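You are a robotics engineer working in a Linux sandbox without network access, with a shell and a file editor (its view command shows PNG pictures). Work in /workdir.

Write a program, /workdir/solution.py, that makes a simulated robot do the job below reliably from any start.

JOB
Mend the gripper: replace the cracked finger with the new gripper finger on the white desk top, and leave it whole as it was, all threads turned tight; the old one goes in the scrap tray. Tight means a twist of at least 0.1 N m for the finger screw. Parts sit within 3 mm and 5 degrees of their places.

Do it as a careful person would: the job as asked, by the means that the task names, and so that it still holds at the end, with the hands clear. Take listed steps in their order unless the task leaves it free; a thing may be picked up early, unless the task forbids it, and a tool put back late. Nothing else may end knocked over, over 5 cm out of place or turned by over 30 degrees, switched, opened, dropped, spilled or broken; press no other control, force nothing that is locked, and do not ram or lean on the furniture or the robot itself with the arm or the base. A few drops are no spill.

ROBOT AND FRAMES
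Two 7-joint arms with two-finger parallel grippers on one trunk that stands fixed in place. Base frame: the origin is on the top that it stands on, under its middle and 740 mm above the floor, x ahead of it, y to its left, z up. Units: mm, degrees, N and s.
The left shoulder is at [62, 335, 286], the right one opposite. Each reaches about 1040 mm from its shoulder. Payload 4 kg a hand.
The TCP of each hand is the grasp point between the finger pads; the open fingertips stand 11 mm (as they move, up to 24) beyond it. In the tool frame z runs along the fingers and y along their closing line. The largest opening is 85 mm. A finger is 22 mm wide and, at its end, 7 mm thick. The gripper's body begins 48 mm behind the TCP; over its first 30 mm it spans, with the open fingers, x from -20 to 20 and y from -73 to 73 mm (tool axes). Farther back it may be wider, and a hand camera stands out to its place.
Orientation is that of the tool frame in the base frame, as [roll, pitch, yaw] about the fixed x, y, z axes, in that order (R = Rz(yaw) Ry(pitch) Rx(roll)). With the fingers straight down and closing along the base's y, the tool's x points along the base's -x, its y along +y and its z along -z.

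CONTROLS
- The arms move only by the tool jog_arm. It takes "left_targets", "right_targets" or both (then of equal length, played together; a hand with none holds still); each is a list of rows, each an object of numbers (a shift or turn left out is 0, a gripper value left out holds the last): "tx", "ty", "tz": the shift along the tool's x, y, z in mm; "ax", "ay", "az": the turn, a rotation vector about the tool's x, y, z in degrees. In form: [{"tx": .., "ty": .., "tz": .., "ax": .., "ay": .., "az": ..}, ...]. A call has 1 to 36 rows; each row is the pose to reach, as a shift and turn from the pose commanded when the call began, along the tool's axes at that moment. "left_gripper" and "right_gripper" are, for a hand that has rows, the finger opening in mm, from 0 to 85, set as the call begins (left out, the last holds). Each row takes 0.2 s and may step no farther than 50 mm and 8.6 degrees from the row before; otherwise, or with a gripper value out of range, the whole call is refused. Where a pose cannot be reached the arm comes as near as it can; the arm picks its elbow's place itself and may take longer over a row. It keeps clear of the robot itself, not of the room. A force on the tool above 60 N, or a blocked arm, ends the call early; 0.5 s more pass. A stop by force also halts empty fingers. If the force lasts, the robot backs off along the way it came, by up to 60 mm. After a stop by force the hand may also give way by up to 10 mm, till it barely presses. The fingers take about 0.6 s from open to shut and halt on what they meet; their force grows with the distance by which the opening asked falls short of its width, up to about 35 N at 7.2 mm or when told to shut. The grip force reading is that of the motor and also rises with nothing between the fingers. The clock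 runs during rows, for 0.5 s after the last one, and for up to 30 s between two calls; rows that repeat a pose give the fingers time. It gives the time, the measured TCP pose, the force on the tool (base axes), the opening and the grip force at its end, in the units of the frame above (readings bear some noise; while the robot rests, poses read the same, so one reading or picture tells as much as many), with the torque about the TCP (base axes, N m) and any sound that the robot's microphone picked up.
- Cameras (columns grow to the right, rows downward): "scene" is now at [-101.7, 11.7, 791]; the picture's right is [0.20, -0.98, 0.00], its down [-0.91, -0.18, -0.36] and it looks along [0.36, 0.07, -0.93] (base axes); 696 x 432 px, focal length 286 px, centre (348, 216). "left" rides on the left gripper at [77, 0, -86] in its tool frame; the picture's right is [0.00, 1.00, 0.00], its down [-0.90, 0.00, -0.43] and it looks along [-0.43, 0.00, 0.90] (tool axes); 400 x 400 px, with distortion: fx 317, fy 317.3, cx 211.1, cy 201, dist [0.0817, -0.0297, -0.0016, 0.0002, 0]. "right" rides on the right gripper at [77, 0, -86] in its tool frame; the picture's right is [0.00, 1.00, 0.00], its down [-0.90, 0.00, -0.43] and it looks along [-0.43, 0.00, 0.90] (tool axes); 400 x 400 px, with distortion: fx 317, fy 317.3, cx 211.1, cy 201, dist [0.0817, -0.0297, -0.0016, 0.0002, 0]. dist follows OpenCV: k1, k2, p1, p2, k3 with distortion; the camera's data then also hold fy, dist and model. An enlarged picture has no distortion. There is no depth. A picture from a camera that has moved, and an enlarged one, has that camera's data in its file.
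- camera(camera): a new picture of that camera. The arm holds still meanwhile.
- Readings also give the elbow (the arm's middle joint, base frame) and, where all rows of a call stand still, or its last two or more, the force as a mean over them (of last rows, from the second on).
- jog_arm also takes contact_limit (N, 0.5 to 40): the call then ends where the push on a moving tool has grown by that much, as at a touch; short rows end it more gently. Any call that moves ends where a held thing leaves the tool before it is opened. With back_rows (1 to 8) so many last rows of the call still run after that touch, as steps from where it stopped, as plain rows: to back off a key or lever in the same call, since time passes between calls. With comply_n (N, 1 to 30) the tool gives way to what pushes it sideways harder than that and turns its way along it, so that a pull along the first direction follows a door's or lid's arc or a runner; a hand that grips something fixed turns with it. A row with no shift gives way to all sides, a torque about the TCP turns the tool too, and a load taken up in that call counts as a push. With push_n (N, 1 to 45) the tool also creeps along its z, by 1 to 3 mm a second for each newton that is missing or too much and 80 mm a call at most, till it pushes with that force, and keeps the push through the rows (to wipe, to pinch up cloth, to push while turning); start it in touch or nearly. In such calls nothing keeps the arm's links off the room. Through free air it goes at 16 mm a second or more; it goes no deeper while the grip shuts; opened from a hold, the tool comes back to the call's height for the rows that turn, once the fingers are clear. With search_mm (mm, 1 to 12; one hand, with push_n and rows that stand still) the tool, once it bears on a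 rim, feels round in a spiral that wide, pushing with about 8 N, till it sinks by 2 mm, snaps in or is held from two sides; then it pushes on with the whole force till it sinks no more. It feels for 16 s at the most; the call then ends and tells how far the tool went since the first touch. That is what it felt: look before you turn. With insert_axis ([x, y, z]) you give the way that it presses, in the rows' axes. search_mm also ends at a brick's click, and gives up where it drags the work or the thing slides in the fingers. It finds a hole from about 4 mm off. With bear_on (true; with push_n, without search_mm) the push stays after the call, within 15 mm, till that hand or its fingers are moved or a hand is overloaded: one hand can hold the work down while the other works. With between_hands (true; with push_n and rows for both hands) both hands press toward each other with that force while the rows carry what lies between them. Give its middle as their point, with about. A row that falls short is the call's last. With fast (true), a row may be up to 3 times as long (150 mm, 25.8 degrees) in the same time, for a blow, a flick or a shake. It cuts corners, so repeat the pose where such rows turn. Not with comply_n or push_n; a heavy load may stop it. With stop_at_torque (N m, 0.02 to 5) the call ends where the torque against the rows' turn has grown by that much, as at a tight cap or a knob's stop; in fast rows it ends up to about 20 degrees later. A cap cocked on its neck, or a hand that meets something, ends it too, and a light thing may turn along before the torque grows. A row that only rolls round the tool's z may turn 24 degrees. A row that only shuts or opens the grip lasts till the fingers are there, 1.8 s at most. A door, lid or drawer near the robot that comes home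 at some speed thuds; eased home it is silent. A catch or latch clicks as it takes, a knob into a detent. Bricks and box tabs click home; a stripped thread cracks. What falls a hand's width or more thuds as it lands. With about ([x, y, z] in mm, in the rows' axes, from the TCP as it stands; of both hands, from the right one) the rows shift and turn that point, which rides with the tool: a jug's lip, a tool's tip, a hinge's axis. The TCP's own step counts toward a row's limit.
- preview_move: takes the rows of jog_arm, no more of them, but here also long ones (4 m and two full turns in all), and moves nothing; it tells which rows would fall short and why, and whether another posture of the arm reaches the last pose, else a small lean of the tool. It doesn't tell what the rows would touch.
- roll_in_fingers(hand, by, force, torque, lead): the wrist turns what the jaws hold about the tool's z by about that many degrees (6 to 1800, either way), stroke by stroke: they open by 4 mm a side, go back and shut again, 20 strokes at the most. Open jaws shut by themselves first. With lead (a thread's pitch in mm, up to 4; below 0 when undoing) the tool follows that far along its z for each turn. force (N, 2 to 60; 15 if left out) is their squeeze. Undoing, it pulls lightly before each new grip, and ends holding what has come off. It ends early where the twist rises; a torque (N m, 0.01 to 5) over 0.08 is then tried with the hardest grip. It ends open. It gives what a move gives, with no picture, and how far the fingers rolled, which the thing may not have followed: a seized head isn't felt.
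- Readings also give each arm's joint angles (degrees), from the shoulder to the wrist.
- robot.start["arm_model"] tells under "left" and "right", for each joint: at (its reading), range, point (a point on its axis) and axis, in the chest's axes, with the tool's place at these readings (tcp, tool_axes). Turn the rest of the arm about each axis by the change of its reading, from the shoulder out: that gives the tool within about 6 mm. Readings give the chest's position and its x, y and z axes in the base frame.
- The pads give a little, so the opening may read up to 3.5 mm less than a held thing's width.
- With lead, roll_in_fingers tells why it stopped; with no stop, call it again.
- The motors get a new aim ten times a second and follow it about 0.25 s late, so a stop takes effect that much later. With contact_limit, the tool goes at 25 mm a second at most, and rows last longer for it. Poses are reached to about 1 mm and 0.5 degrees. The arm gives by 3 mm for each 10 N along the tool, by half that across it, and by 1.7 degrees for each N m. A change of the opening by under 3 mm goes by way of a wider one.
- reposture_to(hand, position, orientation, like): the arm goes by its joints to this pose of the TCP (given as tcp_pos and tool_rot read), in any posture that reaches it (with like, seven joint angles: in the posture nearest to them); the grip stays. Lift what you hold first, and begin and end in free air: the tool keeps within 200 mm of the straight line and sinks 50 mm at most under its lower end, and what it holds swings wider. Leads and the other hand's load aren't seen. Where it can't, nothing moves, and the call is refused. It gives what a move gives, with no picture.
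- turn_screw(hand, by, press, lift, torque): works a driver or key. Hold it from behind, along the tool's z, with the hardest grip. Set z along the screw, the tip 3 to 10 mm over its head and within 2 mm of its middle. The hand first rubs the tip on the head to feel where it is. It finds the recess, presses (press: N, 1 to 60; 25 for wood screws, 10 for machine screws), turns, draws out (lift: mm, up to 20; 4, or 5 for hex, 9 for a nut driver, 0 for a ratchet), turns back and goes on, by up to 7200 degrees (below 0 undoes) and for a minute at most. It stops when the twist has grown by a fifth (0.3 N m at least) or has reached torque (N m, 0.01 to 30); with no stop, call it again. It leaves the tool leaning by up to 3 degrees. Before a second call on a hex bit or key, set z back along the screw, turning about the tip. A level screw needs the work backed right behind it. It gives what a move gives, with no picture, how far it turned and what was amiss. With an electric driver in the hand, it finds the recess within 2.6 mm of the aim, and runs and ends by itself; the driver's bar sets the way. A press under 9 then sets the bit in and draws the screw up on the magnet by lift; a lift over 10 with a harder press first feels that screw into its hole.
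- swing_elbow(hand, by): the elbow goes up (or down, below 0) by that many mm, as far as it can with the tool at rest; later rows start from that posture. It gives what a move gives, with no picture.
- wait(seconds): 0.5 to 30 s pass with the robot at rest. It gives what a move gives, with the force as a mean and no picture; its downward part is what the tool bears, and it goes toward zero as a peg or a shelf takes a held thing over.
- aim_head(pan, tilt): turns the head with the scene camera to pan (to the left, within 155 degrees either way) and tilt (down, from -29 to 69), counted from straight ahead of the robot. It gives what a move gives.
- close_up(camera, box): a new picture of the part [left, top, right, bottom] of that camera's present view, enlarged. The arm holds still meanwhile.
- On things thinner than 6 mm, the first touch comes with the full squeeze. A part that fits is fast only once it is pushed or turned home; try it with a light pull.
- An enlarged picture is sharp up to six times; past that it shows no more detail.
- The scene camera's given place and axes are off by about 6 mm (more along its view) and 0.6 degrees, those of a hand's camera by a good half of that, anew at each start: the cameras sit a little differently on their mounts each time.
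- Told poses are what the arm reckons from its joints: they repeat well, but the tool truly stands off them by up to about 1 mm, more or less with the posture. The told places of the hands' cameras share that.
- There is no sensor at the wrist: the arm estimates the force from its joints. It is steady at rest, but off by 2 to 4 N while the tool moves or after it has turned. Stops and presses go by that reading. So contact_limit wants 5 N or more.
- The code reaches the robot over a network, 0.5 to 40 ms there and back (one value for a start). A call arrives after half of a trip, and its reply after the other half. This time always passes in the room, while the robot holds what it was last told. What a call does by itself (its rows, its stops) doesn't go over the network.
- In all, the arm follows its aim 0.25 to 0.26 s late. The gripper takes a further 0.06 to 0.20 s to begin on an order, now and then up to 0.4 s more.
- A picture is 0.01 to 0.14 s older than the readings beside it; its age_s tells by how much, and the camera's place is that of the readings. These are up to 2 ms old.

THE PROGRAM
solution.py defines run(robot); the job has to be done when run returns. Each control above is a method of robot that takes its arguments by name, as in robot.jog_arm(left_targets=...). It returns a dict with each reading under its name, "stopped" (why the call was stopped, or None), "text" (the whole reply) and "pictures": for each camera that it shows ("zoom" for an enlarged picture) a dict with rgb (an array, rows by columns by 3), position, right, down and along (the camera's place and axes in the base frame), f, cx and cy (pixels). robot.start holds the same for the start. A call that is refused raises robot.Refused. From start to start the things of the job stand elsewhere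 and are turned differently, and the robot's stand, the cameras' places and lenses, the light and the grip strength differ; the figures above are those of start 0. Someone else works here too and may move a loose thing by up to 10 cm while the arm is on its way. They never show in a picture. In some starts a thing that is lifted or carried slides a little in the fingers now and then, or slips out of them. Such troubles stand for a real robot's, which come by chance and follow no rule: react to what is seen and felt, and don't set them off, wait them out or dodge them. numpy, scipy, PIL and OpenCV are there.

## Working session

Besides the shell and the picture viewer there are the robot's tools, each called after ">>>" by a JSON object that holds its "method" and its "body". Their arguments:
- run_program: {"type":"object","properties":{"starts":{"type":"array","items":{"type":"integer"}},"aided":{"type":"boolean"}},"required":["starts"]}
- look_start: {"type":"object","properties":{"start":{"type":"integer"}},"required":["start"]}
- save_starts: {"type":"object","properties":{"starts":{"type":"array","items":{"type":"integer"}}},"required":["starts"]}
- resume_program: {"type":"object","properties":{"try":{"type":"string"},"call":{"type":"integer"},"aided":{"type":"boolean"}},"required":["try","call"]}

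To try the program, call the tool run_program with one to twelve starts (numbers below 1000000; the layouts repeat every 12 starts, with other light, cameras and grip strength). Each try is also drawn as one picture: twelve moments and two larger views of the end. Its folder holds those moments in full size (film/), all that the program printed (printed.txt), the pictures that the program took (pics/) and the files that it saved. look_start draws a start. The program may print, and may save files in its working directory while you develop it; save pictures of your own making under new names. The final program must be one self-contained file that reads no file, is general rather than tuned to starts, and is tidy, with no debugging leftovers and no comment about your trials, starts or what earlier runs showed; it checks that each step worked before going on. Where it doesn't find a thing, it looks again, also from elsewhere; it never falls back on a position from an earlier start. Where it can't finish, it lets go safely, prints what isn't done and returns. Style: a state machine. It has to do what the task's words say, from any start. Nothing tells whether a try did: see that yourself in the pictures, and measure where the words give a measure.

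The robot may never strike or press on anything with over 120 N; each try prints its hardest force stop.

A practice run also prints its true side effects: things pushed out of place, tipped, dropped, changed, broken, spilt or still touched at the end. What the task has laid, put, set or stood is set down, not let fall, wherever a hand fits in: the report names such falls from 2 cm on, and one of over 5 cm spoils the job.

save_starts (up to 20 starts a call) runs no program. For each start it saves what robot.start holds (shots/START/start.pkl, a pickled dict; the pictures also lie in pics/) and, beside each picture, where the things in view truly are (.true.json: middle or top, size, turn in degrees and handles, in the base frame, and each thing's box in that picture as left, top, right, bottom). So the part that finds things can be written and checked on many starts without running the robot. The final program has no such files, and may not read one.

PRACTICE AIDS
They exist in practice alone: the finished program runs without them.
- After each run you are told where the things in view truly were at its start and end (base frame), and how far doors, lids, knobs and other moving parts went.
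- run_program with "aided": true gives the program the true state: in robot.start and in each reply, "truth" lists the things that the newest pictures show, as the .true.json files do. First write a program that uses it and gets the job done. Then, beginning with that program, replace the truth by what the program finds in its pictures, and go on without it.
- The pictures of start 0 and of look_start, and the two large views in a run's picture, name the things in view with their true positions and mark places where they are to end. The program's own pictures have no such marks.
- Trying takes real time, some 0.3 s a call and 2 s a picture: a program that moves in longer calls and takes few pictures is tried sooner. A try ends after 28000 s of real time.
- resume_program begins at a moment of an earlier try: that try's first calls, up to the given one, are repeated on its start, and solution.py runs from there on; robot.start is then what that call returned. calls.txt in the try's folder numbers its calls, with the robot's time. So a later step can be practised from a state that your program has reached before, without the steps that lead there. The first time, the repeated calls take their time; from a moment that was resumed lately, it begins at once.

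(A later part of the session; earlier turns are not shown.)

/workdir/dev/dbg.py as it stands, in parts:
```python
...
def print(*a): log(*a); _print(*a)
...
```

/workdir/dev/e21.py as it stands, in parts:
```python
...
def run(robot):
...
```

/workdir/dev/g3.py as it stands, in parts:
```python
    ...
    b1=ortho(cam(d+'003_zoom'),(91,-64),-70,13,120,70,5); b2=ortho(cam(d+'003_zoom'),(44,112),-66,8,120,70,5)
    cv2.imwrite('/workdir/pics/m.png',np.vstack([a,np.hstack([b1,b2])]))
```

>>> {"method": "run_program", "body": {"starts": [27,28,30,31,32,33,34,35], "aided": true}}

```text
start 27: the program ran to its end; ended at 237 s after 154 calls; force stops 0; side effects: none; picture: runs/036_start27/film.png
truly, at the start (base frame, mm): gripper finger middle [309.0, -158.0, 35.0], turned -145.0 degrees; gripper finger middle [190.0, -171.0, 109.0], turned 90.0 degrees; cracked finger middle [190.0, -269.0, 109.0], turned -90.0 degrees; scrap tray top [211.0, 25.0, 4.0], turned 62.0 degrees; safety goggles middle [530.0, -660.0, 37.0], turned -105.0 degrees; leaflet middle [512.0, -175.0, 133.0], turned -81.0 degrees; cross screwdriver middle [110.0, -446.0, 15.0], turned -23.0 degrees; scrap tray middle [211.0, 25.0, 14.0], turned 62.0 degrees
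truly, at the end (base frame, mm): gripper finger middle [309.0, -158.0, 35.0], turned -145.0 degrees; gripper finger middle [190.0, -171.0, 109.0], turned 90.0 degrees; cracked finger middle [190.0, -269.0, 109.0], turned -90.0 degrees; scrap tray top [211.0, 25.0, 4.0], turned 62.0 degrees; cross screwdriver middle [139.0, -424.0, 13.0], turned -21.0 degrees; screw holder middle [76.0, -143.0, 7.0], turned -81.0 degrees; safety goggles middle [530.0, -660.0, 37.0], turned -105.0 degrees; leaflet middle [512.0, -175.0, 133.0], turned -81.0 degrees
TROUBLE driver no view
HELD 0 [309.0, -159.0, 55.0] -145.0 0 22.0 42.0
DOWN [309.0, -158.0, 35.0] -145.0 0
DRV [110.0, -446.0, 15.0] -23.0 0
DRV [111.0, -446.0, 15.0] -23.0 0
DRV [112.0, -445.0, 15.0] -23.0 0
SLIP 2 15 the right hand was stopped: stopped in row 1 (right hand): the held thing left the tool; the commanded pose is now the measured one [  0.45  -0.05 149.22]
DRV [129.0, -424.0, 13.0] -29.0 79
DRV [136.0, -425.0, 13.0] -24.0 79

start 28: the program ran to its end; ended at 263 s after 170 calls; force stops 0; side effects: none; picture: runs/036_start28/film.png
truly, at the start (base frame, mm): gripper finger middle [113.0, 12.0, 35.0], turned -32.0 degrees; gripper finger middle [190.0, -71.0, 109.0], turned 90.0 degrees; cracked finger middle [190.0, -169.0, 109.0], turned -90.0 degrees; scrap tray top [238.0, 148.0, 4.0], turned -106.0 degrees; safety goggles middle [530.0, -560.0, 37.0], turned -105.0 degrees; leaflet middle [470.0, -38.0, 133.0], turned -80.0 degrees; cross screwdriver middle [261.0, -330.0, 15.0], turned -7.0 degrees; scrap tray middle [238.0, 148.0, 14.0], turned -106.0 degrees
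truly, at the end (base frame, mm): gripper finger middle [113.0, 11.0, 35.0], turned -32.0 degrees; gripper finger middle [190.0, -71.0, 109.0], turned 90.0 degrees; cracked finger middle [190.0, -169.0, 109.0], turned -90.0 degrees; scrap tray top [238.0, 148.0, 4.0], turned -106.0 degrees; cross screwdriver middle [263.0, -326.0, 15.0], turned -7.0 degrees; screw holder middle [13.0, -127.0, 7.0], turned -108.0 degrees; safety goggles middle [530.0, -560.0, 37.0], turned -105.0 degrees; leaflet middle [470.0, -38.0, 133.0], turned -80.0 degrees
HELD 0 [112.0, 13.0, 55.0] -32.0 0 22.1 25.1
DOWN [113.0, 11.0, 35.0] -32.0 0
DRV [261.0, -330.0, 15.0] -7.0 0
DRV [261.0, -329.0, 15.0] -7.0 0
DRV [262.0, -329.0, 15.0] -7.0 0
DRV [262.0, -328.0, 15.0] -7.0 0
DRV [263.0, -327.0, 15.0] -7.0 0

start 30: the program ran to its end; ended at 261 s after 165 calls; force stops 0; side effects: none; picture: runs/036_start30/film.png
truly, at the start (base frame, mm): gripper finger middle [126.0, 57.0, 35.0], turned -124.0 degrees; gripper finger middle [190.0, -71.0, 109.0], turned 90.0 degrees; cracked finger middle [190.0, -169.0, 109.0], turned -90.0 degrees; scrap tray top [253.0, 94.0, 4.0], turned 113.0 degrees; leaflet middle [499.0, -184.0, 133.0], turned -101.0 degrees; safety goggles middle [530.0, -560.0, 37.0], turned -105.0 degrees; leaflet middle [841.0, -120.0, 133.0], turned 90.0 degrees; scrap tray middle [253.0, 94.0, 14.0], turned 113.0 degrees; cross screwdriver middle [226.0, -271.0, 15.0], turned -25.0 degrees; parts bin middle [810.0, -600.0, 63.0], turned 90.0 degrees
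truly, at the end (base frame, mm): gripper finger middle [126.0, 57.0, 35.0], turned -124.0 degrees; gripper finger middle [190.0, -71.0, 109.0], turned 90.0 degrees; finger screw middle [190.0, -167.0, 77.0], turned -90.0 degrees; cracked finger middle [190.0, -169.0, 109.0], turned -90.0 degrees; scrap tray top [253.0, 94.0, 4.0], turned 113.0 degrees; cross screwdriver middle [225.0, -267.0, 15.0], turned -25.0 degrees; screw holder middle [19.0, -166.0, 7.0], turned -121.0 degrees; leaflet middle [499.0, -184.0, 133.0], turned -101.0 degrees; scrap tray middle [253.0, 94.0, 14.0], turned 113.0 degrees; safety goggles middle [530.0, -560.0, 37.0], turned -105.0 degrees
TROUBLE holder no view
HELD 0 [126.0, 57.0, 54.0] -124.0 1 22.0 43.2
DOWN [126.0, 57.0, 35.0] -124.0 0
DRV [226.0, -271.0, 15.0] -25.0 0
DRV [227.0, -270.0, 15.0] -25.0 3
DRV [224.0, -271.0, 15.0] -25.0 22
DRV [225.0, -270.0, 15.0] -25.0 22
DRV [225.0, -268.0, 15.0] -25.0 22

start 31: the program ran to its end; ended at 122 s after 65 calls; force stops 0; side effects: none; picture: runs/036_start31/film.png
truly, at the start (base frame, mm): gripper finger middle [83.0, 78.0, 35.0], turned -1.0 degrees; gripper finger middle [140.0, -21.0, 109.0], turned 90.0 degrees; cracked finger middle [140.0, -119.0, 109.0], turned -90.0 degrees; scrap tray top [208.0, 186.0, 4.0], turned -101.0 degrees; leaflet middle [442.0, -60.0, 133.0], turned -80.0 degrees; safety goggles middle [480.0, -510.0, 37.0], turned -105.0 degrees; scrap tray middle [208.0, 186.0, 14.0], turned -101.0 degrees
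truly, at the end (base frame, mm): gripper finger middle [83.0, 78.0, 35.0], turned -1.0 degrees; gripper finger middle [140.0, -21.0, 109.0], turned 90.0 degrees; finger screw middle [140.0, -23.0, 77.0], turned -90.0 degrees; finger screw middle [140.0, -1.0, 77.0], turned -90.0 degrees; finger screw middle [140.0, -117.0, 77.0], turned -90.0 degrees; finger screw middle [140.0, -139.0, 77.0], turned -90.0 degrees; cracked finger middle [140.0, -119.0, 109.0], turned -90.0 degrees; scrap tray middle [208.0, 186.0, 14.0], turned -101.0 degrees; screw holder middle [12.0, -115.0, 7.0], turned -110.0 degrees; cross screwdriver middle [91.0, -221.0, 15.0], turned 4.0 degrees; leaflet middle [442.0, -60.0, 133.0], turned -80.0 degrees; safety goggles middle [480.0, -510.0, 37.0], turned -105.0 degrees
TROUBLE driver no view
HELD 0 [82.0, 78.0, 55.0] -1.0 0 22.1 36.8
DOWN [83.0, 78.0, 35.0] -1.0 0
DRV [91.0, -221.0, 15.0] 4.0 0
cannot pick

start 32: the program ran to its end; ended at 301 s after 213 calls; force stops 0; side effects: none; picture: runs/036_start32/film.png
truly, at the start (base frame, mm): gripper finger middle [530.0, -202.0, 35.0], turned 33.0 degrees; gripper finger middle [410.0, 71.0, 109.0], turned -90.0 degrees; finger screw middle [410.0, 73.0, 77.0], turned 90.0 degrees; finger screw middle [410.0, 51.0, 77.0], turned 90.0 degrees; finger screw middle [410.0, 167.0, 77.0], turned 90.0 degrees; finger screw middle [410.0, 189.0, 77.0], turned 90.0 degrees; cracked finger middle [410.0, 169.0, 109.0], turned 90.0 degrees; scrap tray top [370.0, -132.0, 4.0], turned 91.0 degrees; cross screwdriver middle [408.0, 358.0, 15.0], turned -173.0 degrees; scrap tray middle [370.0, -132.0, 14.0], turned 91.0 degrees; leaflet middle [189.0, 39.0, 133.0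], turned 87.0 degrees; screw holder middle [564.0, 54.0, 7.0], turned 64.0 degrees
truly, at the end (base frame, mm): gripper finger middle [531.0, -202.0, 35.0], turned 33.0 degrees; gripper finger middle [410.0, 71.0, 109.0], turned -90.0 degrees; finger screw middle [410.0, 73.0, 77.0], turned 90.0 degrees; finger screw middle [410.0, 51.0, 77.0], turned 90.0 degrees; finger screw middle [410.0, 167.0, 77.0], turned 90.0 degrees; finger screw middle [410.0, 189.0, 77.0], turned 90.0 degrees; cracked finger middle [410.0, 169.0, 109.0], turned 90.0 degrees; scrap tray top [370.0, -132.0, 4.0], turned 91.0 degrees; cross screwdriver middle [411.0, 356.0, 15.0], turned -172.0 degrees; screw holder middle [564.0, 54.0, 7.0], turned 64.0 degrees; safety goggles middle [70.0, 560.0, 37.0], turned 75.0 degrees; leaflet middle [189.0, 39.0, 133.0], turned 87.0 degrees; scrap tray middle [370.0, -132.0, 14.0], turned 91.0 degrees
moved
   REFUSED reposture_to reposture_to was refused: it found no way there; nothing moved
   REFUSED reposture_to reposture_to was refused: it found no way there; nothing moved
   REFUSED reposture_to reposture_to was refused: it found no way there; nothing moved
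   REFUSED reposture_to reposture_to was refused: it found no way there; nothing moved
   REFUSED reposture_to reposture_to was refused: it found no way there; nothing moved
TROUBLE no clear way for the right arm
   REFUSED reposture_to reposture_to was refused: it found no way there; nothing moved
   REFUSED reposture_to reposture_to was refused: it found no way there; nothing moved
   REFUSED reposture_to reposture_to was refused: it found no way there; nothing moved
   REFUSED reposture_to reposture_to was refused: it found no way there; nothing moved
   REFUSED reposture_to reposture_to was refused: it found no way there; nothing moved
   REFUSED reposture_to reposture_to was refused: it found no way there; nothing moved
   REFUSED reposture_to reposture_to was refused: it found no way there; nothing moved
TROUBLE no clear way for the right arm
   REFUSED reposture_to reposture_to was refused: it found no way there; nothing moved
   REFUSED reposture_to reposture_to was refused: it found no way there; nothing moved
   REFUSED reposture_to reposture_to was refused: it found no way there; nothing moved
   REFUSED reposture_to reposture_to was refused: it found no way there; nothing moved
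TROUBLE no clear way for the right arm
   REFUSED reposture_to reposture_to was refused: it found no way there; nothing moved
   REFUSED reposture_to reposture_to was refused: it found no way there; nothing moved
   REFUSED reposture_to reposture_to was refused: it found no way there; nothing moved
   REFUSED reposture_to reposture_to was refused: it found no way there; nothing moved
   REFUSED reposture_to reposture_to was refused: it found no way there; nothing moved
   REFUSED reposture_to reposture_to was refused: it found no way there; nothing moved
   REFUSED reposture_to reposture_to was refused: it found no way there; nothing moved
   REFUSED reposture_to reposture_to was refused: it found no way there; nothing moved
TROUBLE no clear way for the right arm
HELD 0 [531.0, -201.0, 55.0] 33.0 1 22.0 27.7
DOWN [531.0, -202.0, 35.0] 33.0 0
DRV [408.0, 358.0, 15.0] -173.0 0
DRV [408.0, 357.0, 15.0] -172.0 0
DRV [408.0, 358.0, 15.0] -172.0 0
DRV [409.0, 358.0, 15.0] -172.0 0
DRV [410.0, 357.0, 15.0] -172.0 0

start 33: the program ran to its end; ended at 259 s after 170 calls; force stops 0; side effects: none; picture: runs/036_start33/film.png
truly, at the start (base frame, mm): gripper finger middle [98.0, 194.0, 35.0], turned 15.0 degrees; gripper finger middle [190.0, 29.0, 109.0], turned 90.0 degrees; cracked finger middle [190.0, -69.0, 109.0], turned -90.0 degrees; scrap tray top [243.0, 173.0, 4.0], turned -105.0 degrees; leaflet middle [460.0, -114.0, 133.0], turned -98.0 degrees; scrap tray middle [243.0, 173.0, 14.0], turned -105.0 degrees; cross screwdriver middle [210.0, -186.0, 15.0], turned -13.0 degrees
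truly, at the end (base frame, mm): gripper finger middle [98.0, 194.0, 35.0], turned 15.0 degrees; gripper finger middle [190.0, 29.0, 109.0], turned 90.0 degrees; finger screw middle [190.0, -89.0, 77.0], turned -90.0 degrees; cracked finger middle [190.0, -69.0, 109.0], turned -90.0 degrees; scrap tray top [243.0, 173.0, 4.0], turned -105.0 degrees; cross screwdriver middle [211.0, -185.0, 15.0], turned -13.0 degrees; leaflet middle [460.0, -114.0, 133.0], turned -98.0 degrees; screw holder middle [91.0, 98.0, 7.0], turned -104.0 degrees; scrap tray middle [243.0, 173.0, 14.0], turned -105.0 degrees; safety goggles middle [530.0, -460.0, 37.0], turned -105.0 degrees
HELD 0 [98.0, 194.0, 55.0] 15.0 0 22.1 30.8
DOWN [98.0, 194.0, 35.0] 15.0 0
DRV [210.0, -186.0, 15.0] -13.0 0
DRV [210.0, -186.0, 15.0] -13.0 0
DRV [211.0, -186.0, 15.0] -13.0 0
DRV [211.0, -186.0, 15.0] -13.0 0
DRV [211.0, -185.0, 15.0] -13.0 0

start 34: the program ran to its end; ended at 272 s after 168 calls; force stops 0; side effects: none; picture: runs/036_start34/film.png
truly, at the start (base frame, mm): gripper finger middle [193.0, -88.0, 35.0], turned 64.0 degrees; gripper finger middle [110.0, -29.0, 109.0], turned -90.0 degrees; cracked finger middle [110.0, 69.0, 109.0], turned 90.0 degrees; scrap tray top [41.0, -184.0, 4.0], turned -178.0 degrees; screw holder middle [266.0, -21.0, 7.0], turned 93.0 degrees; cross screwdriver middle [233.0, 220.0, 15.0], turned -148.0 degrees
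truly, at the end (base frame, mm): gripper finger middle [193.0, -89.0, 35.0], turned 64.0 degrees; gripper finger middle [110.0, -29.0, 109.0], turned -90.0 degrees; cracked finger middle [110.0, 69.0, 109.0], turned 90.0 degrees; scrap tray top [41.0, -184.0, 4.0], turned -178.0 degrees; cross screwdriver middle [224.0, 222.0, 15.0], turned -145.0 degrees; screw holder middle [266.0, -21.0, 7.0], turned 93.0 degrees
HELD 0 [193.0, -88.0, 55.0] 63.0 0 22.1 41.9
DOWN [193.0, -89.0, 35.0] 64.0 0
DRV [233.0, 220.0, 15.0] -148.0 0
DRV [231.0, 220.0, 15.0] -148.0 0
DRV [229.0, 220.0, 15.0] -147.0 0
DRV [228.0, 221.0, 15.0] -147.0 0
DRV [225.0, 221.0, 15.0] -146.0 0

start 35: the program ran to its end; ended at 265 s after 169 calls; force stops 0; side effects: none; picture: runs/036_start35/film.png
truly, at the start (base frame, mm): gripper finger middle [222.0, -95.0, 35.0], turned -131.0 degrees; gripper finger middle [110.0, -29.0, 109.0], turned -90.0 degrees; cracked finger middle [110.0, 69.0, 109.0], turned 90.0 degrees; scrap tray top [53.0, -170.0, 4.0], turned 95.0 degrees; screw holder middle [244.0, 67.0, 7.0], turned 103.0 degrees; cross screwdriver middle [226.0, 225.0, 15.0], turned 161.0 degrees
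truly, at the end (base frame, mm): gripper finger middle [222.0, -96.0, 35.0], turned -131.0 degrees; gripper finger middle [110.0, -29.0, 109.0], turned -90.0 degrees; cracked finger middle [110.0, 69.0, 109.0], turned 90.0 degrees; scrap tray top [53.0, -170.0, 4.0], turned 95.0 degrees; cross screwdriver middle [225.0, 218.0, 15.0], turned 160.0 degrees; screw holder middle [244.0, 67.0, 7.0], turned 103.0 degrees; scrap tray middle [53.0, -170.0, 14.0], turned 95.0 degrees; leaflet middle [-179.0, 32.0, 133.0], turned 90.0 degrees
HELD 0 [222.0, -96.0, 56.0] -131.0 0 22.1 34.3
DOWN [222.0, -96.0, 35.0] -131.0 0
DRV [226.0, 225.0, 15.0] 161.0 0
DRV [227.0, 224.0, 15.0] 161.0 0
DRV [226.0, 223.0, 15.0] 161.0 0
DRV [226.0, 221.0, 15.0] 160.0 0
DRV [225.0, 219.0, 15.0] 160.0 0
```

```bash
cd /workdir; for s in 27 28 30 32 33 34 35; do echo == $s; grep -E "^(REL|SLIP)|heard|leant" runs/036_start$s/log.txt | cut -c1-200 | sed 's/REL //' | tr '\n' ';'; echo; done; grep -B12 -A3 "^SLIP" runs/036_start27/log.txt | cut -c1-220; grep -B6 -A8 -m1 REFUSED runs/036_start32/log.txt | cut -c1-220; grep -n calib runs/036_start32/log.txt
```

```text
== 27
up 1 [10.61  0.13  5.86] 0 27.4;still 14 [10.39  0.09  5.77] 0 27.4;moved 19 [10.97 -0.36  5.62] 0 27.4;up 1 [ 9.86 -0.13  5.42] 3 27.4;still 14 [ 9.51 -0.14  5.3 ] 3 27.4;moved 19 [9.95 0.03 5.24] 3 27.4;up 1 [100.68 -26.11 128.66] 79 0.0;still 14 [101.48 -25.61 128.26] 79 0.0;SLIP 2 15 the right hand was stopped: stopped in row 1 (right hand): the held thing left the tool; the commanded pose is now the measured one [  0.45  -0.05 149.22];up 1 [ 4.06 -4.19  4.96] 91 23.9;still 14 [ 3.99 -4.17  5.25] 91 23.9;moved 19 [ 6.73 -4.17  3.92] 95 23.9;up 1 [ 5.72 -4.02  5.81] 87 24.3;still 14 [ 6.02 -4.01  5.85] 87 24.3;moved 19 [ 6.36 -4.1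   6.47] 87 23.9;
== 28
up 1 [11.56 -0.43  6.99] 3 27.1;still 14 [11.59  0.44  6.54] 3 27.1;moved 19 [11.28  0.2   6.9 ] 3 27.1;up 1 [10.56  0.25  6.38] 2 27.1;still 14 [10.9   0.24  6.87] 2 27.1;moved 19 [11.03  0.29  5.95] 2 27.1;up 1 [10.44  0.42  7.51] 2 27.1;still 14 [10.37  0.41  7.11] 2 27.1;moved 19 [10.33 -0.46  7.78] 2 27.1;up 1 [11.62 -0.36  6.85] 2 27.1;still 14 [11.46 -0.23  6.7 ] 2 27.1;moved 19 [11.34  0.29  6.76] 3 27.1;up 1 [10.35 -0.47  7.54] 2 27.1;still 14 [10.11 -0.36  7.21] 2 27.1;moved 19 [10.36 -0.08  7.21] 2 27.1;
== 30
up 1 [12.14 -1.05 10.43] 0 27.9;still 14 [12.76 -1.46 10.14] 0 27.9;moved 19 [12.22 -0.65  9.61] 0 27.9;up 1 [11.1  -0.51  9.85] 3 27.9;still 14 [11.1  -0.78 10.04] 3 27.9;moved 19 [11.96 -0.77  9.84] 3 27.9;up 1 [12.87  0.27  9.11] 22 26.4;still 14 [12.66  0.17  9.29] 22 26.4;moved 19 [13.25  0.27  9.26] 23 26.4;up 1 [11.93  0.55  9.57] 23 26.4;still 14 [11.93  0.31  9.76] 23 26.4;moved 19 [10.98 -0.13 10.29] 23 26.4;up 1 [12.3   0.03  9.36] 24 26.0;still 14 [12.54  0.76  9.1 ] 24 26.0;moved 19 [12.23  0.23  9.97] 24 26.0;
== 32
up 1 [-12.73   0.41  12.42] 3 27.4;still 14 [-12.54   0.57  12.82] 3 27.4;moved 20 [-11.92   0.42  13.12] 3 27.4;up 1 [11.77 -0.35 12.9 ] 0 27.4;still 14 [11.94 -0.12 12.7 ] 0 27.4;moved 20 [12.01  0.11 12.7 ] 0 27.4;up 1 [10.84 -0.39 12.62] 0 27.4;still 14 [10.92 -0.28 13.22] 0 27.4;moved 19 [10.43  0.4  12.92] 0 27.4;up 1 [11.22 -0.65 12.88] 2 27.4;still 14 [11.42 -0.62 12.68] 2 27.4;moved 19 [11.36 -0.22 12.08] 2 27.4;up 1 [12.06  0.36 13.2 ] 2 27.4;still 14 [12.26  0.39 13.2 ] 2 27.4;moved 20 [12.38 -0.28 12.88] 2 27.4;
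== 33
up 1 [10.18 -0.22  6.76] 0 27.1;still 14 [10.02 -0.44  6.38] 0 27.1;moved 20 [ 9.7  -0.25  6.61] 0 27.1;up 1 [10.41  0.12  5.64] 0 27.1;still 14 [10.25  0.18  5.75] 0 27.1;moved 20 [10.27  0.03  6.23] 0 27.1;up 1 [10.14  0.14  6.11] 0 27.1;still 14 [10.44 -0.15  5.9 ] 1 27.1;moved 20 [10.59 -0.74  6.41] 1 27.1;up 1 [ 9.36 -0.64  6.69] 2 27.1;still 14 [ 8.92 -0.31  6.26] 2 27.1;moved 20 [9.14 0.09 6.6 ] 2 27.1;up 1 [10.01  0.16  5.81] 0 27.1;still 14 [10.58 -0.01  6.14] 0 27.1;moved 20 [10.23 -0.13  5.55] 0 27.1;
== 34
up 1 [11.54  0.41 17.4 ] 1 26.5;still 14 [11.67  0.82 16.68] 1 26.5;moved 20 [12.8  -0.27 17.27] 3 26.0;up 1 [12.65  0.72 17.28] 3 26.0;still 14 [12.34 -0.34 17.26] 3 26.0;moved 19 [12.31 -0.02 17.37] 3 26.0;up 1 [11.71  0.59 16.6 ] 1 26.5;still 14 [11.53  0.67 16.91] 1 26.5;moved 20 [11.72  0.62 17.31] 1 26.5;up 1 [11.63 -0.28 17.57] 1 26.5;still 14 [12.22  0.36 17.86] 1 26.5;moved 20 [11.58  0.13 17.27] 1 26.5;up 1 [11.86 -0.05 17.67] 1 26.5;still 14 [11.95  0.46 16.87] 1 26.5;moved 20 [11.77  0.17 17.18] 1 26.5;
== 35
up 1 [10.94 -0.5  15.08] 0 27.1;still 14 [11.05 -0.53 14.92] 0 27.1;moved 20 [10.37 -0.39 14.78] 0 27.1;up 1 [12.87 -0.57 14.62] 1 27.1;still 14 [12.99 -0.29 14.54] 2 27.1;moved 19 [12.68  0.07 15.09] 6 26.7;up 1 [10.98 -0.08 14.86] 7 26.7;still 14 [10.96  0.03 14.65] 7 26.4;moved 19 [11.68 -0.17 15.13] 7 26.4;up 1 [12.43  0.08 14.37] 2 27.1;still 14 [12.51 -0.05 14.29] 2 27.1;moved 19 [12.88  0.17 14.98] 5 26.7;up 1 [11.7  -1.05 14.35] 2 27.1;still 14 [11.65 -1.01 14.13] 2 27.1;moved 19 [11.32 -0.98 14.16] 2 27.1;
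DRV [112.0, -445.0, 15.0] -23.0 0
  103 jog_a t 163.3 r [108.0, -443.1, 95.6] [180.0, 33.9, -23.0] F [0.1, -1.6, 0.1] op 49.8 0.1 q [-40, 28, 1, 138, 13, 47, 7]   
  104 close_up right t None
  105 jog_a t 164.2 r [107.4, -443.1, 25.2] [-179.9, 34.2, -23.0] F [0.9, -0.5, 0.4] op 49.8 0.1 q [-39, 43, 3, 139, 16, 32, 3]   
  106 jog_a t 165.8 r [107.5, -443.2, 25.6] [-180.0, 34.1, -23.1] F [1.0, -0.8, 0.8] op 27.4 42.2 q [-39, 42, 3, 139, 16, 32, 3]   
  107 jog_a t 167.2 r [107.4, -443.2, 175.9] [-180.0, 33.7, -23.0] F [1.2, -1.3, -1.2] op 0.0 31.4 q [-41, 14, 1, 133, 11, 66, 11]   
  108 close_up right t None
REL up 1 [100.68 -26.11 128.66] 79 0.0
  109 wait  t 179.7
  110 close_up right t None
REL still 14 [101.48 -25.61 128.26] 79 0.0
  111 jog_a t 180.4 r [108.1, -443.2, 175.0] [180.0, 34.0, -23.1] F [1.4, 0.8, -2.1] op 0.0 31.8 q [-40, 14, 1, 132, 11, 66, 11]  STOP stopped in row 1 (right hand): the held thing left the tool; the commanded pose is no
SLIP 2 15 the right hand was stopped: stopped in row 1 (right hand): the held thing left the tool; the commanded pose is now the measured one [  0.45  -0.05 149.22]
  112 jog_a t 181.3 r [106.9, -443.6, 226.7] [179.9, 33.7, -23.2] F [1.4, -1.2, -1.4] op 50.9 0.1 q [-40, 7, 1, 128, 10, 78, 14]   
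  113 close_up right t None
DRV [129.0, -424.0, 13.0] -29.0 79
calib left 90 0.5498374542211206
  38 repos t 61.5 l [375.9, 351.5, 444.1] [-176.7, 10.1, -21.4] F [-5.9, 2.2, 1.6] op 85.1 0.1 q [6, 7, 5, 75, 6, 106, 22] like [2, 7, 0, 75, 7, 107, 21]  
  39 repos t 67.8 l [409.9, 177.5, 200.1] [179.9, -0.1, 179.7] F [0.6, -0.2, 1.1] op 85.1 0.0 q [-14, 26, -52, 106, 23, 59, 133] like [-15, 24, -53, 108, 22, 59, 133]  
  40 close_up left t None
calib right -90 0.05628211922430812
  41 repos t 75.7 l [379.8, 289.9, 419.9] [-179.8, 0.1, -0.1] F [-4.9, 3.8, 3.4] op 85.1 0.1 q [-3, 2, -11, 84, 0, 94, -7] like [7, 1, 0, 85, 0, 94, -7]  
   REFUSED reposture_to reposture_to was refused: it found no way there; nothing moved
  42 repos t 76.7 r [379.7, -290.0, 420.0] [179.9, 0.0, 0.1] F [0.3, 1.0, 2.1] op 85.1 0.1 q [11, 1, 4, 85, 0, 94, -7] like [7, 1, 0, 85, 0, 94, -7]  
   REFUSED reposture_to reposture_to was refused: it found no way there; nothing moved
  43 repos t 77.5 r [379.7, -290.0, 420.0] [179.9, 0.0, 0.1] F [0.2, 0.9, 2.1] op 85.1 0.1 q [11, 1, 4, 85, 0, 94, -7] like [7, 1, 0, 85, 0, 94, -7]  
   REFUSED reposture_to reposture_to was refused: it found no way there; nothing moved
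  44 repos t 79.7 r [474.4, -75.8, 420.7] [179.3, -0.4, 0.4] F [-0.1, 1.3, 3.0] op 85.1 0.2 q [30, 25, -3, 53, 2, 102, -32] like [32, 25, 0, 54, 1, 102, -32]  
   REFUSED reposture_to reposture_to was refused: it found no way there; nothing moved
  45 repos t 81.5 r [404.2, 88.5, 319.3] [179.9, 0.1, 0.2] F [0.1, 1.6, 1.7] op 85.1 0.1 q [49, 33, -2, 59, 1, 88, -51] like [51, 33, 0, 59, 0, 88, -51]  
   REFUSED reposture_to reposture_to was refused: it found no way there; nothing moved
34:calib left -90 0.0035461063788010515
39:calib left -45 0.008337166826970548
42:calib left 0 0.04301500512993075
45:calib left 45 0.6429459749477536
48:calib left 90 0.5498374542211206
52:calib right -90 0.05628211922430812
70:calib right -45 0.14961029415403052
74:calib right 0 0.056251905108491825
89:calib right 45 0.15074347577470842
98:calib right 90 0.15646301356858072
```

View /workdir/runs/036_start32/film.png

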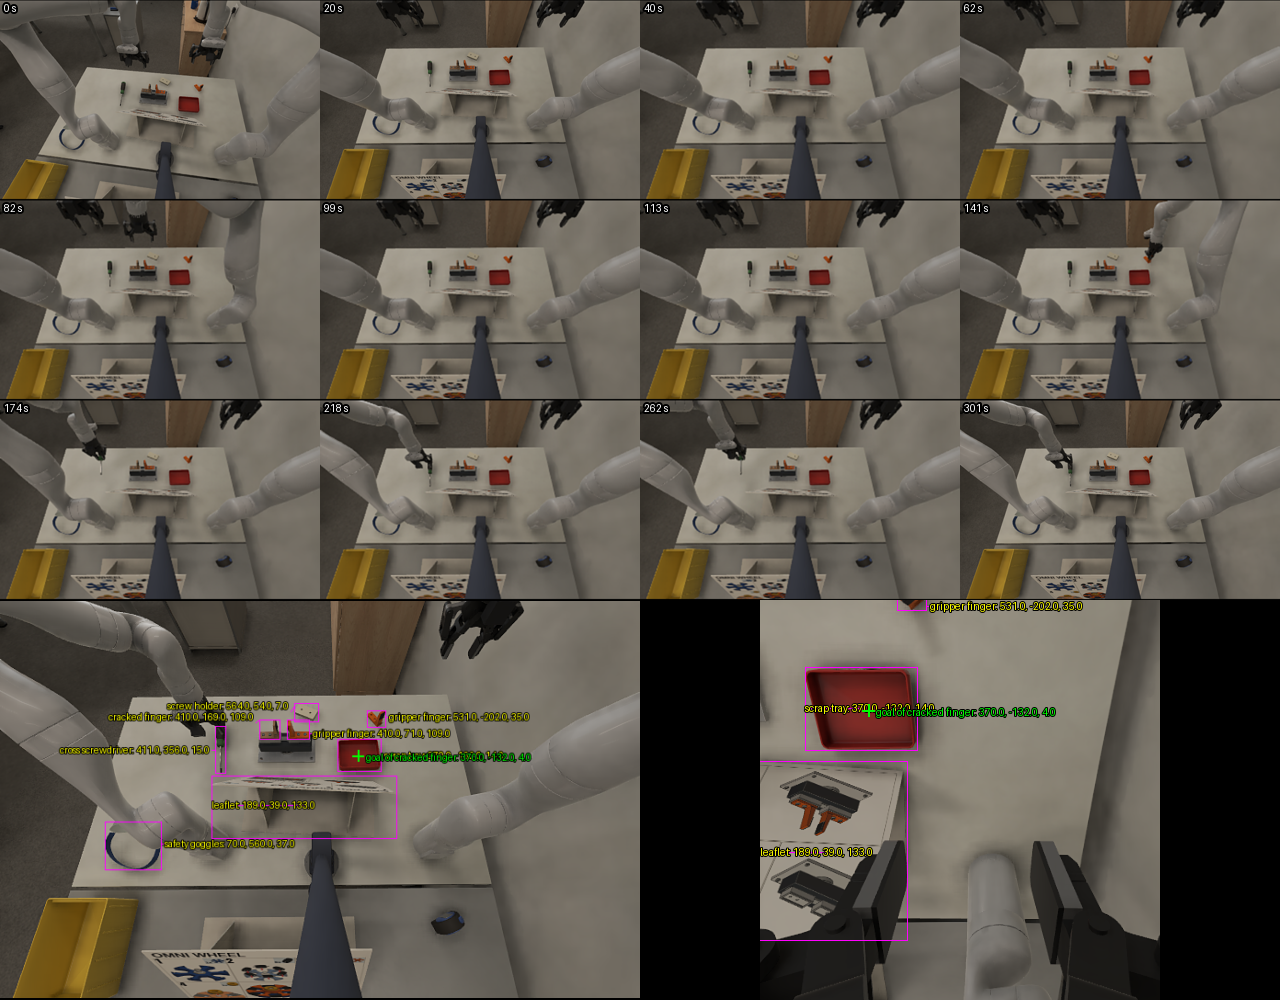

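```bash
cd /workdir
cat > dev/data.py <<'E'
import pickle,glob,cv2,numpy as np
LAYOUTS=[((110,69,90),(174,-121,86),(191,181,179),(248,50,54),(44,-176,39)),
((190,-69,-90),(44,112,-66),(209,-229,-33),(91,-64,-70),(213,232,-92)),
((190,-269,-90),(116,-109,-176),(189,-438,-2),(82,-191,-54),(246,14,-85)),
((190,-269,-90),(309,-158,-145),(110,-446,-23),(76,-143,-81),(211,25,62)),
((190,-169,-90),(113,12,-32),(261,-330,-7),(13,-127,-108),(238,148,-106)),
((190,-69,-90),(79,186,-1),(239,-158,26),(69,-147,-59),(242,201,-80)),
((190,-169,-90),(126,57,-124),(226,-271,-25),(19,-166,-121),(253,94,113)),
((140,-119,-90),(83,78,-1),(91,-221,4),(12,-115,-110),(208,186,-101)),
((410,169,90),(530,-202,33),(408,358,-173),(564,54,64),(370,-132,91)),
((190,-69,-90),(98,194,15),(210,-186,-13),(91,98,-104),(243,173,-105)),
((110,69,90),(193,-88,64),(233,220,-148),(266,-21,93),(41,-184,-178)),
((110,69,90),(222,-95,-131),(226,225,161),(244,67,103),(53,-170,95))]   # cracked, new, driver, holder, tray
def load(run):
    out=[]
    with open(f'/workdir/runs/{run}/rec.pkl','rb') as f:
        while True:
            try: p=pickle.load(f)
            except EOFError: break
            p['rgb']=np.ascontiguousarray(cv2.imdecode(np.frombuffer(p.pop('png'),np.uint8),1)[...,::-1]); p['run']=run; p['layout']=int(run.split('start')[1])%12; out.append(p)
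    return out
def runs(pat='03[56]_*'): return sorted((r.split('/')[-2] for r in glob.glob(f'/workdir/runs/{pat}/rec.pkl')),key=lambda r:(int(r.split('start')[1])%12,r))
def sheet(ims,cols,out='/workdir/pics/m.png',scale=1,labels=None):
    ims=[np.ascontiguousarray(i) if i.ndim==3 else np.dstack([i]*3) for i in ims]
    if scale!=1: ims=[cv2.resize(i,None,fx=scale,fy=scale,interpolation=cv2.INTER_AREA if scale<1 else cv2.INTER_CUBIC) for i in ims]
    h=max(i.shape[0] for i in ims); w=max(i.shape[1] for i in ims); W=np.zeros((h*((len(ims)+cols-1)//cols),w*cols,3),np.uint8)
    for k,i in enumerate(ims):
        i=i.copy()
        if labels: cv2.putText(i,str(labels[k]),(2,12),0,.4,(0,255,255))
        W[k//cols*h:k//cols*h+i.shape[0],k%cols*w:k%cols*w+i.shape[1]]=i
    cv2.imwrite(out,W[...,::-1])
E
python3 - <<'E'
import sys; sys.path.insert(0,'dev')
from data import *
D=load('035_start25')
print([(p['tag'],p['camera'][0],round(p['f'])) for p in D])
sheet([p['rgb'] for p in D[2:6]],2)
sheet([p['rgb'] for p in D[6:32]],6,'pics/m2.png',.65,[p['tag'] for p in D[6:32]])
E
```

```text
[('scene', 's', 292), ('scene', 's', 292), ('scene', 's', 892), ('scene', 's', 892), ('scene', 's', 892), ('scene', 's', 892), ('driver', 'r', 326), ('driver', 'r', 326), ('driver', 'r', 943), ('holder', 'r', 326), ('holder', 'r', 326), ('holder', 'r', 849), ('tray', 'l', 326), ('tray', 'l', 326), ('tray', 'l', 943), ('mount', 'l', 1511), ('mount', 'l', 326), ('mount', 'l', 1840), ('mount', 'l', 1530), ('mount', 'l', 1840), ('mount', 'l', 1511), ('mount', 'r', 1511), ('mount', 'r', 326), ('mount', 'r', 1840), ('mount', 'r', 1530), ('mount', 'r', 1840), ('mount', 'r', 1516), ('new', 'r', 326), ('new', 'r', 768), ('held', 'r', 548), ('held', 'r', 768), ('held', 'r', 551), ('held', 'r', 764), ('held',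 'r', 555), ('held', 'r', 764), ('held', 'r', 550), ('held', 'r', 764), ('held', 'r', 552), ('held', 'r', 768), ('held', 'r', 550), ('held', 'r', 768), ('held', 'r', 550), ('held', 'r', 768), ('held', 'r', 552), ('held', 'r', 764)]
```

View /workdir/pics/m.png

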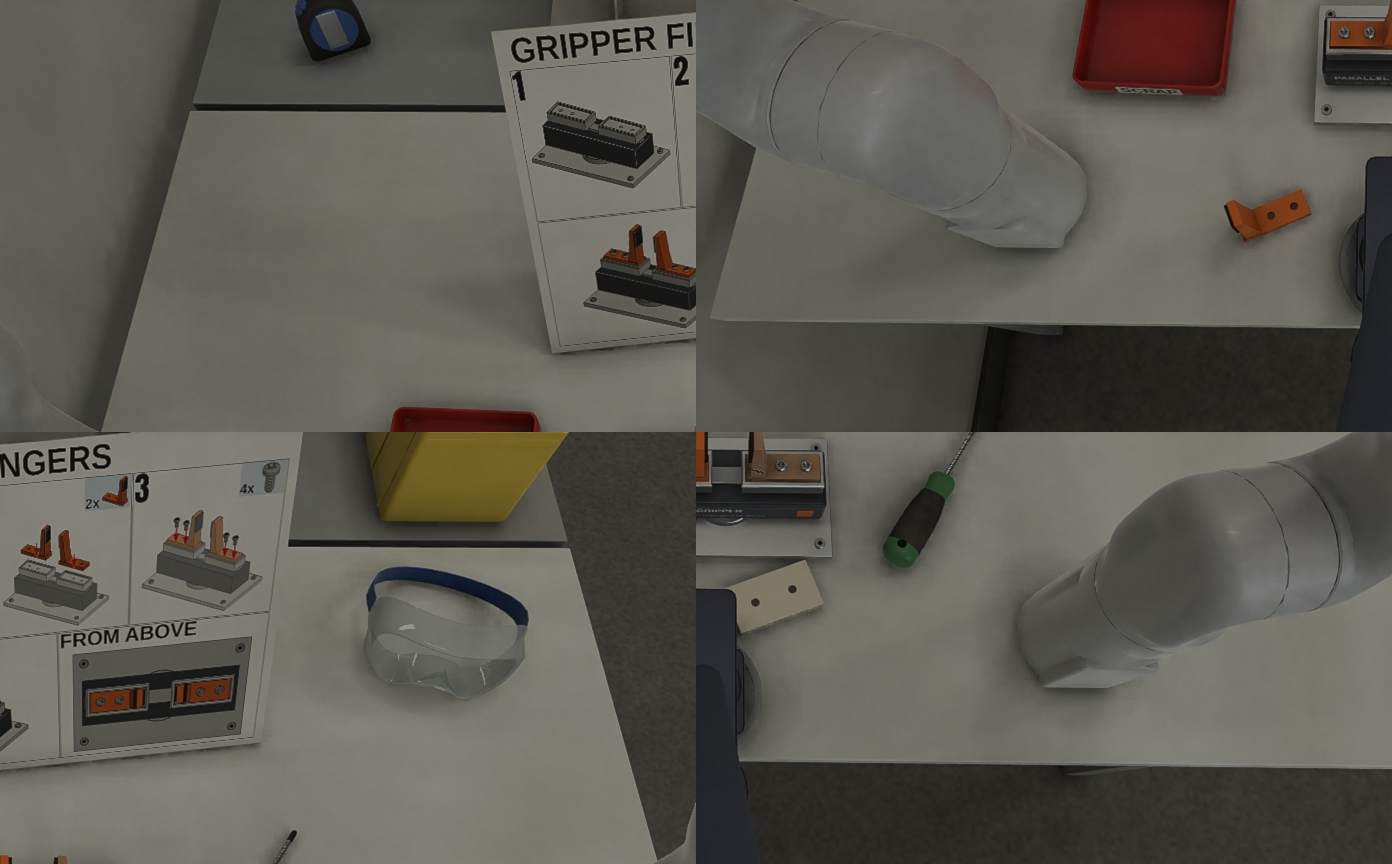

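View /workdir/pics/m2.png

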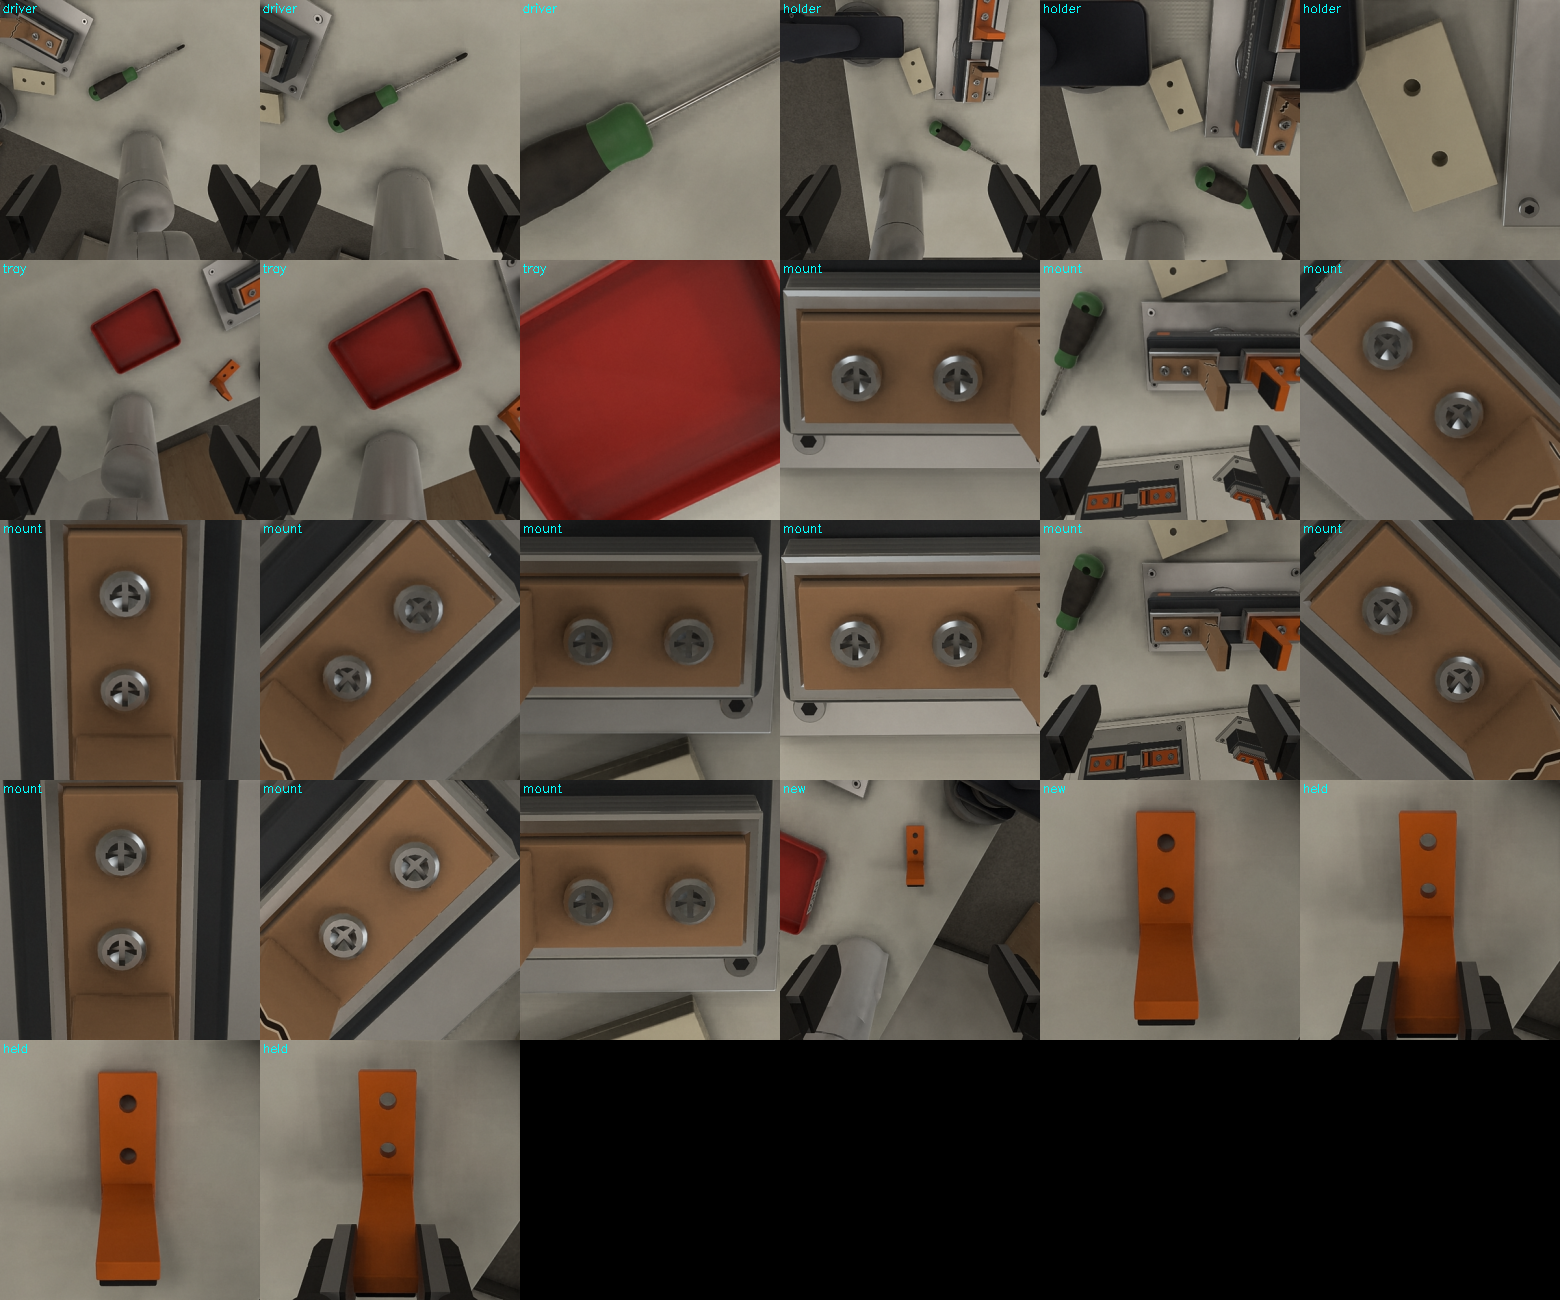

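```bash
cd /workdir; python3 - <<'E'
import sys; sys.path.insert(0,'dev')
from data import *
A=[];B=[];lab=[];lb=[]
for r in runs():
    D=load(r); A.append(D[1]['rgb'][50:350,110:590]); lab.append(r)
    M=[p for p in D if p['tag']=='mount' and p['f']>1000]
    for p in (M[0],M[len(M)//2],M[-1]): B.append(p['rgb']); lb.append(r[4:]+p['camera'][0])
sheet(A,3,'pics/m.png',1,lab); sheet(B,9,'pics/m2.png',.45,lb)
E
```

```text
(no output)
```

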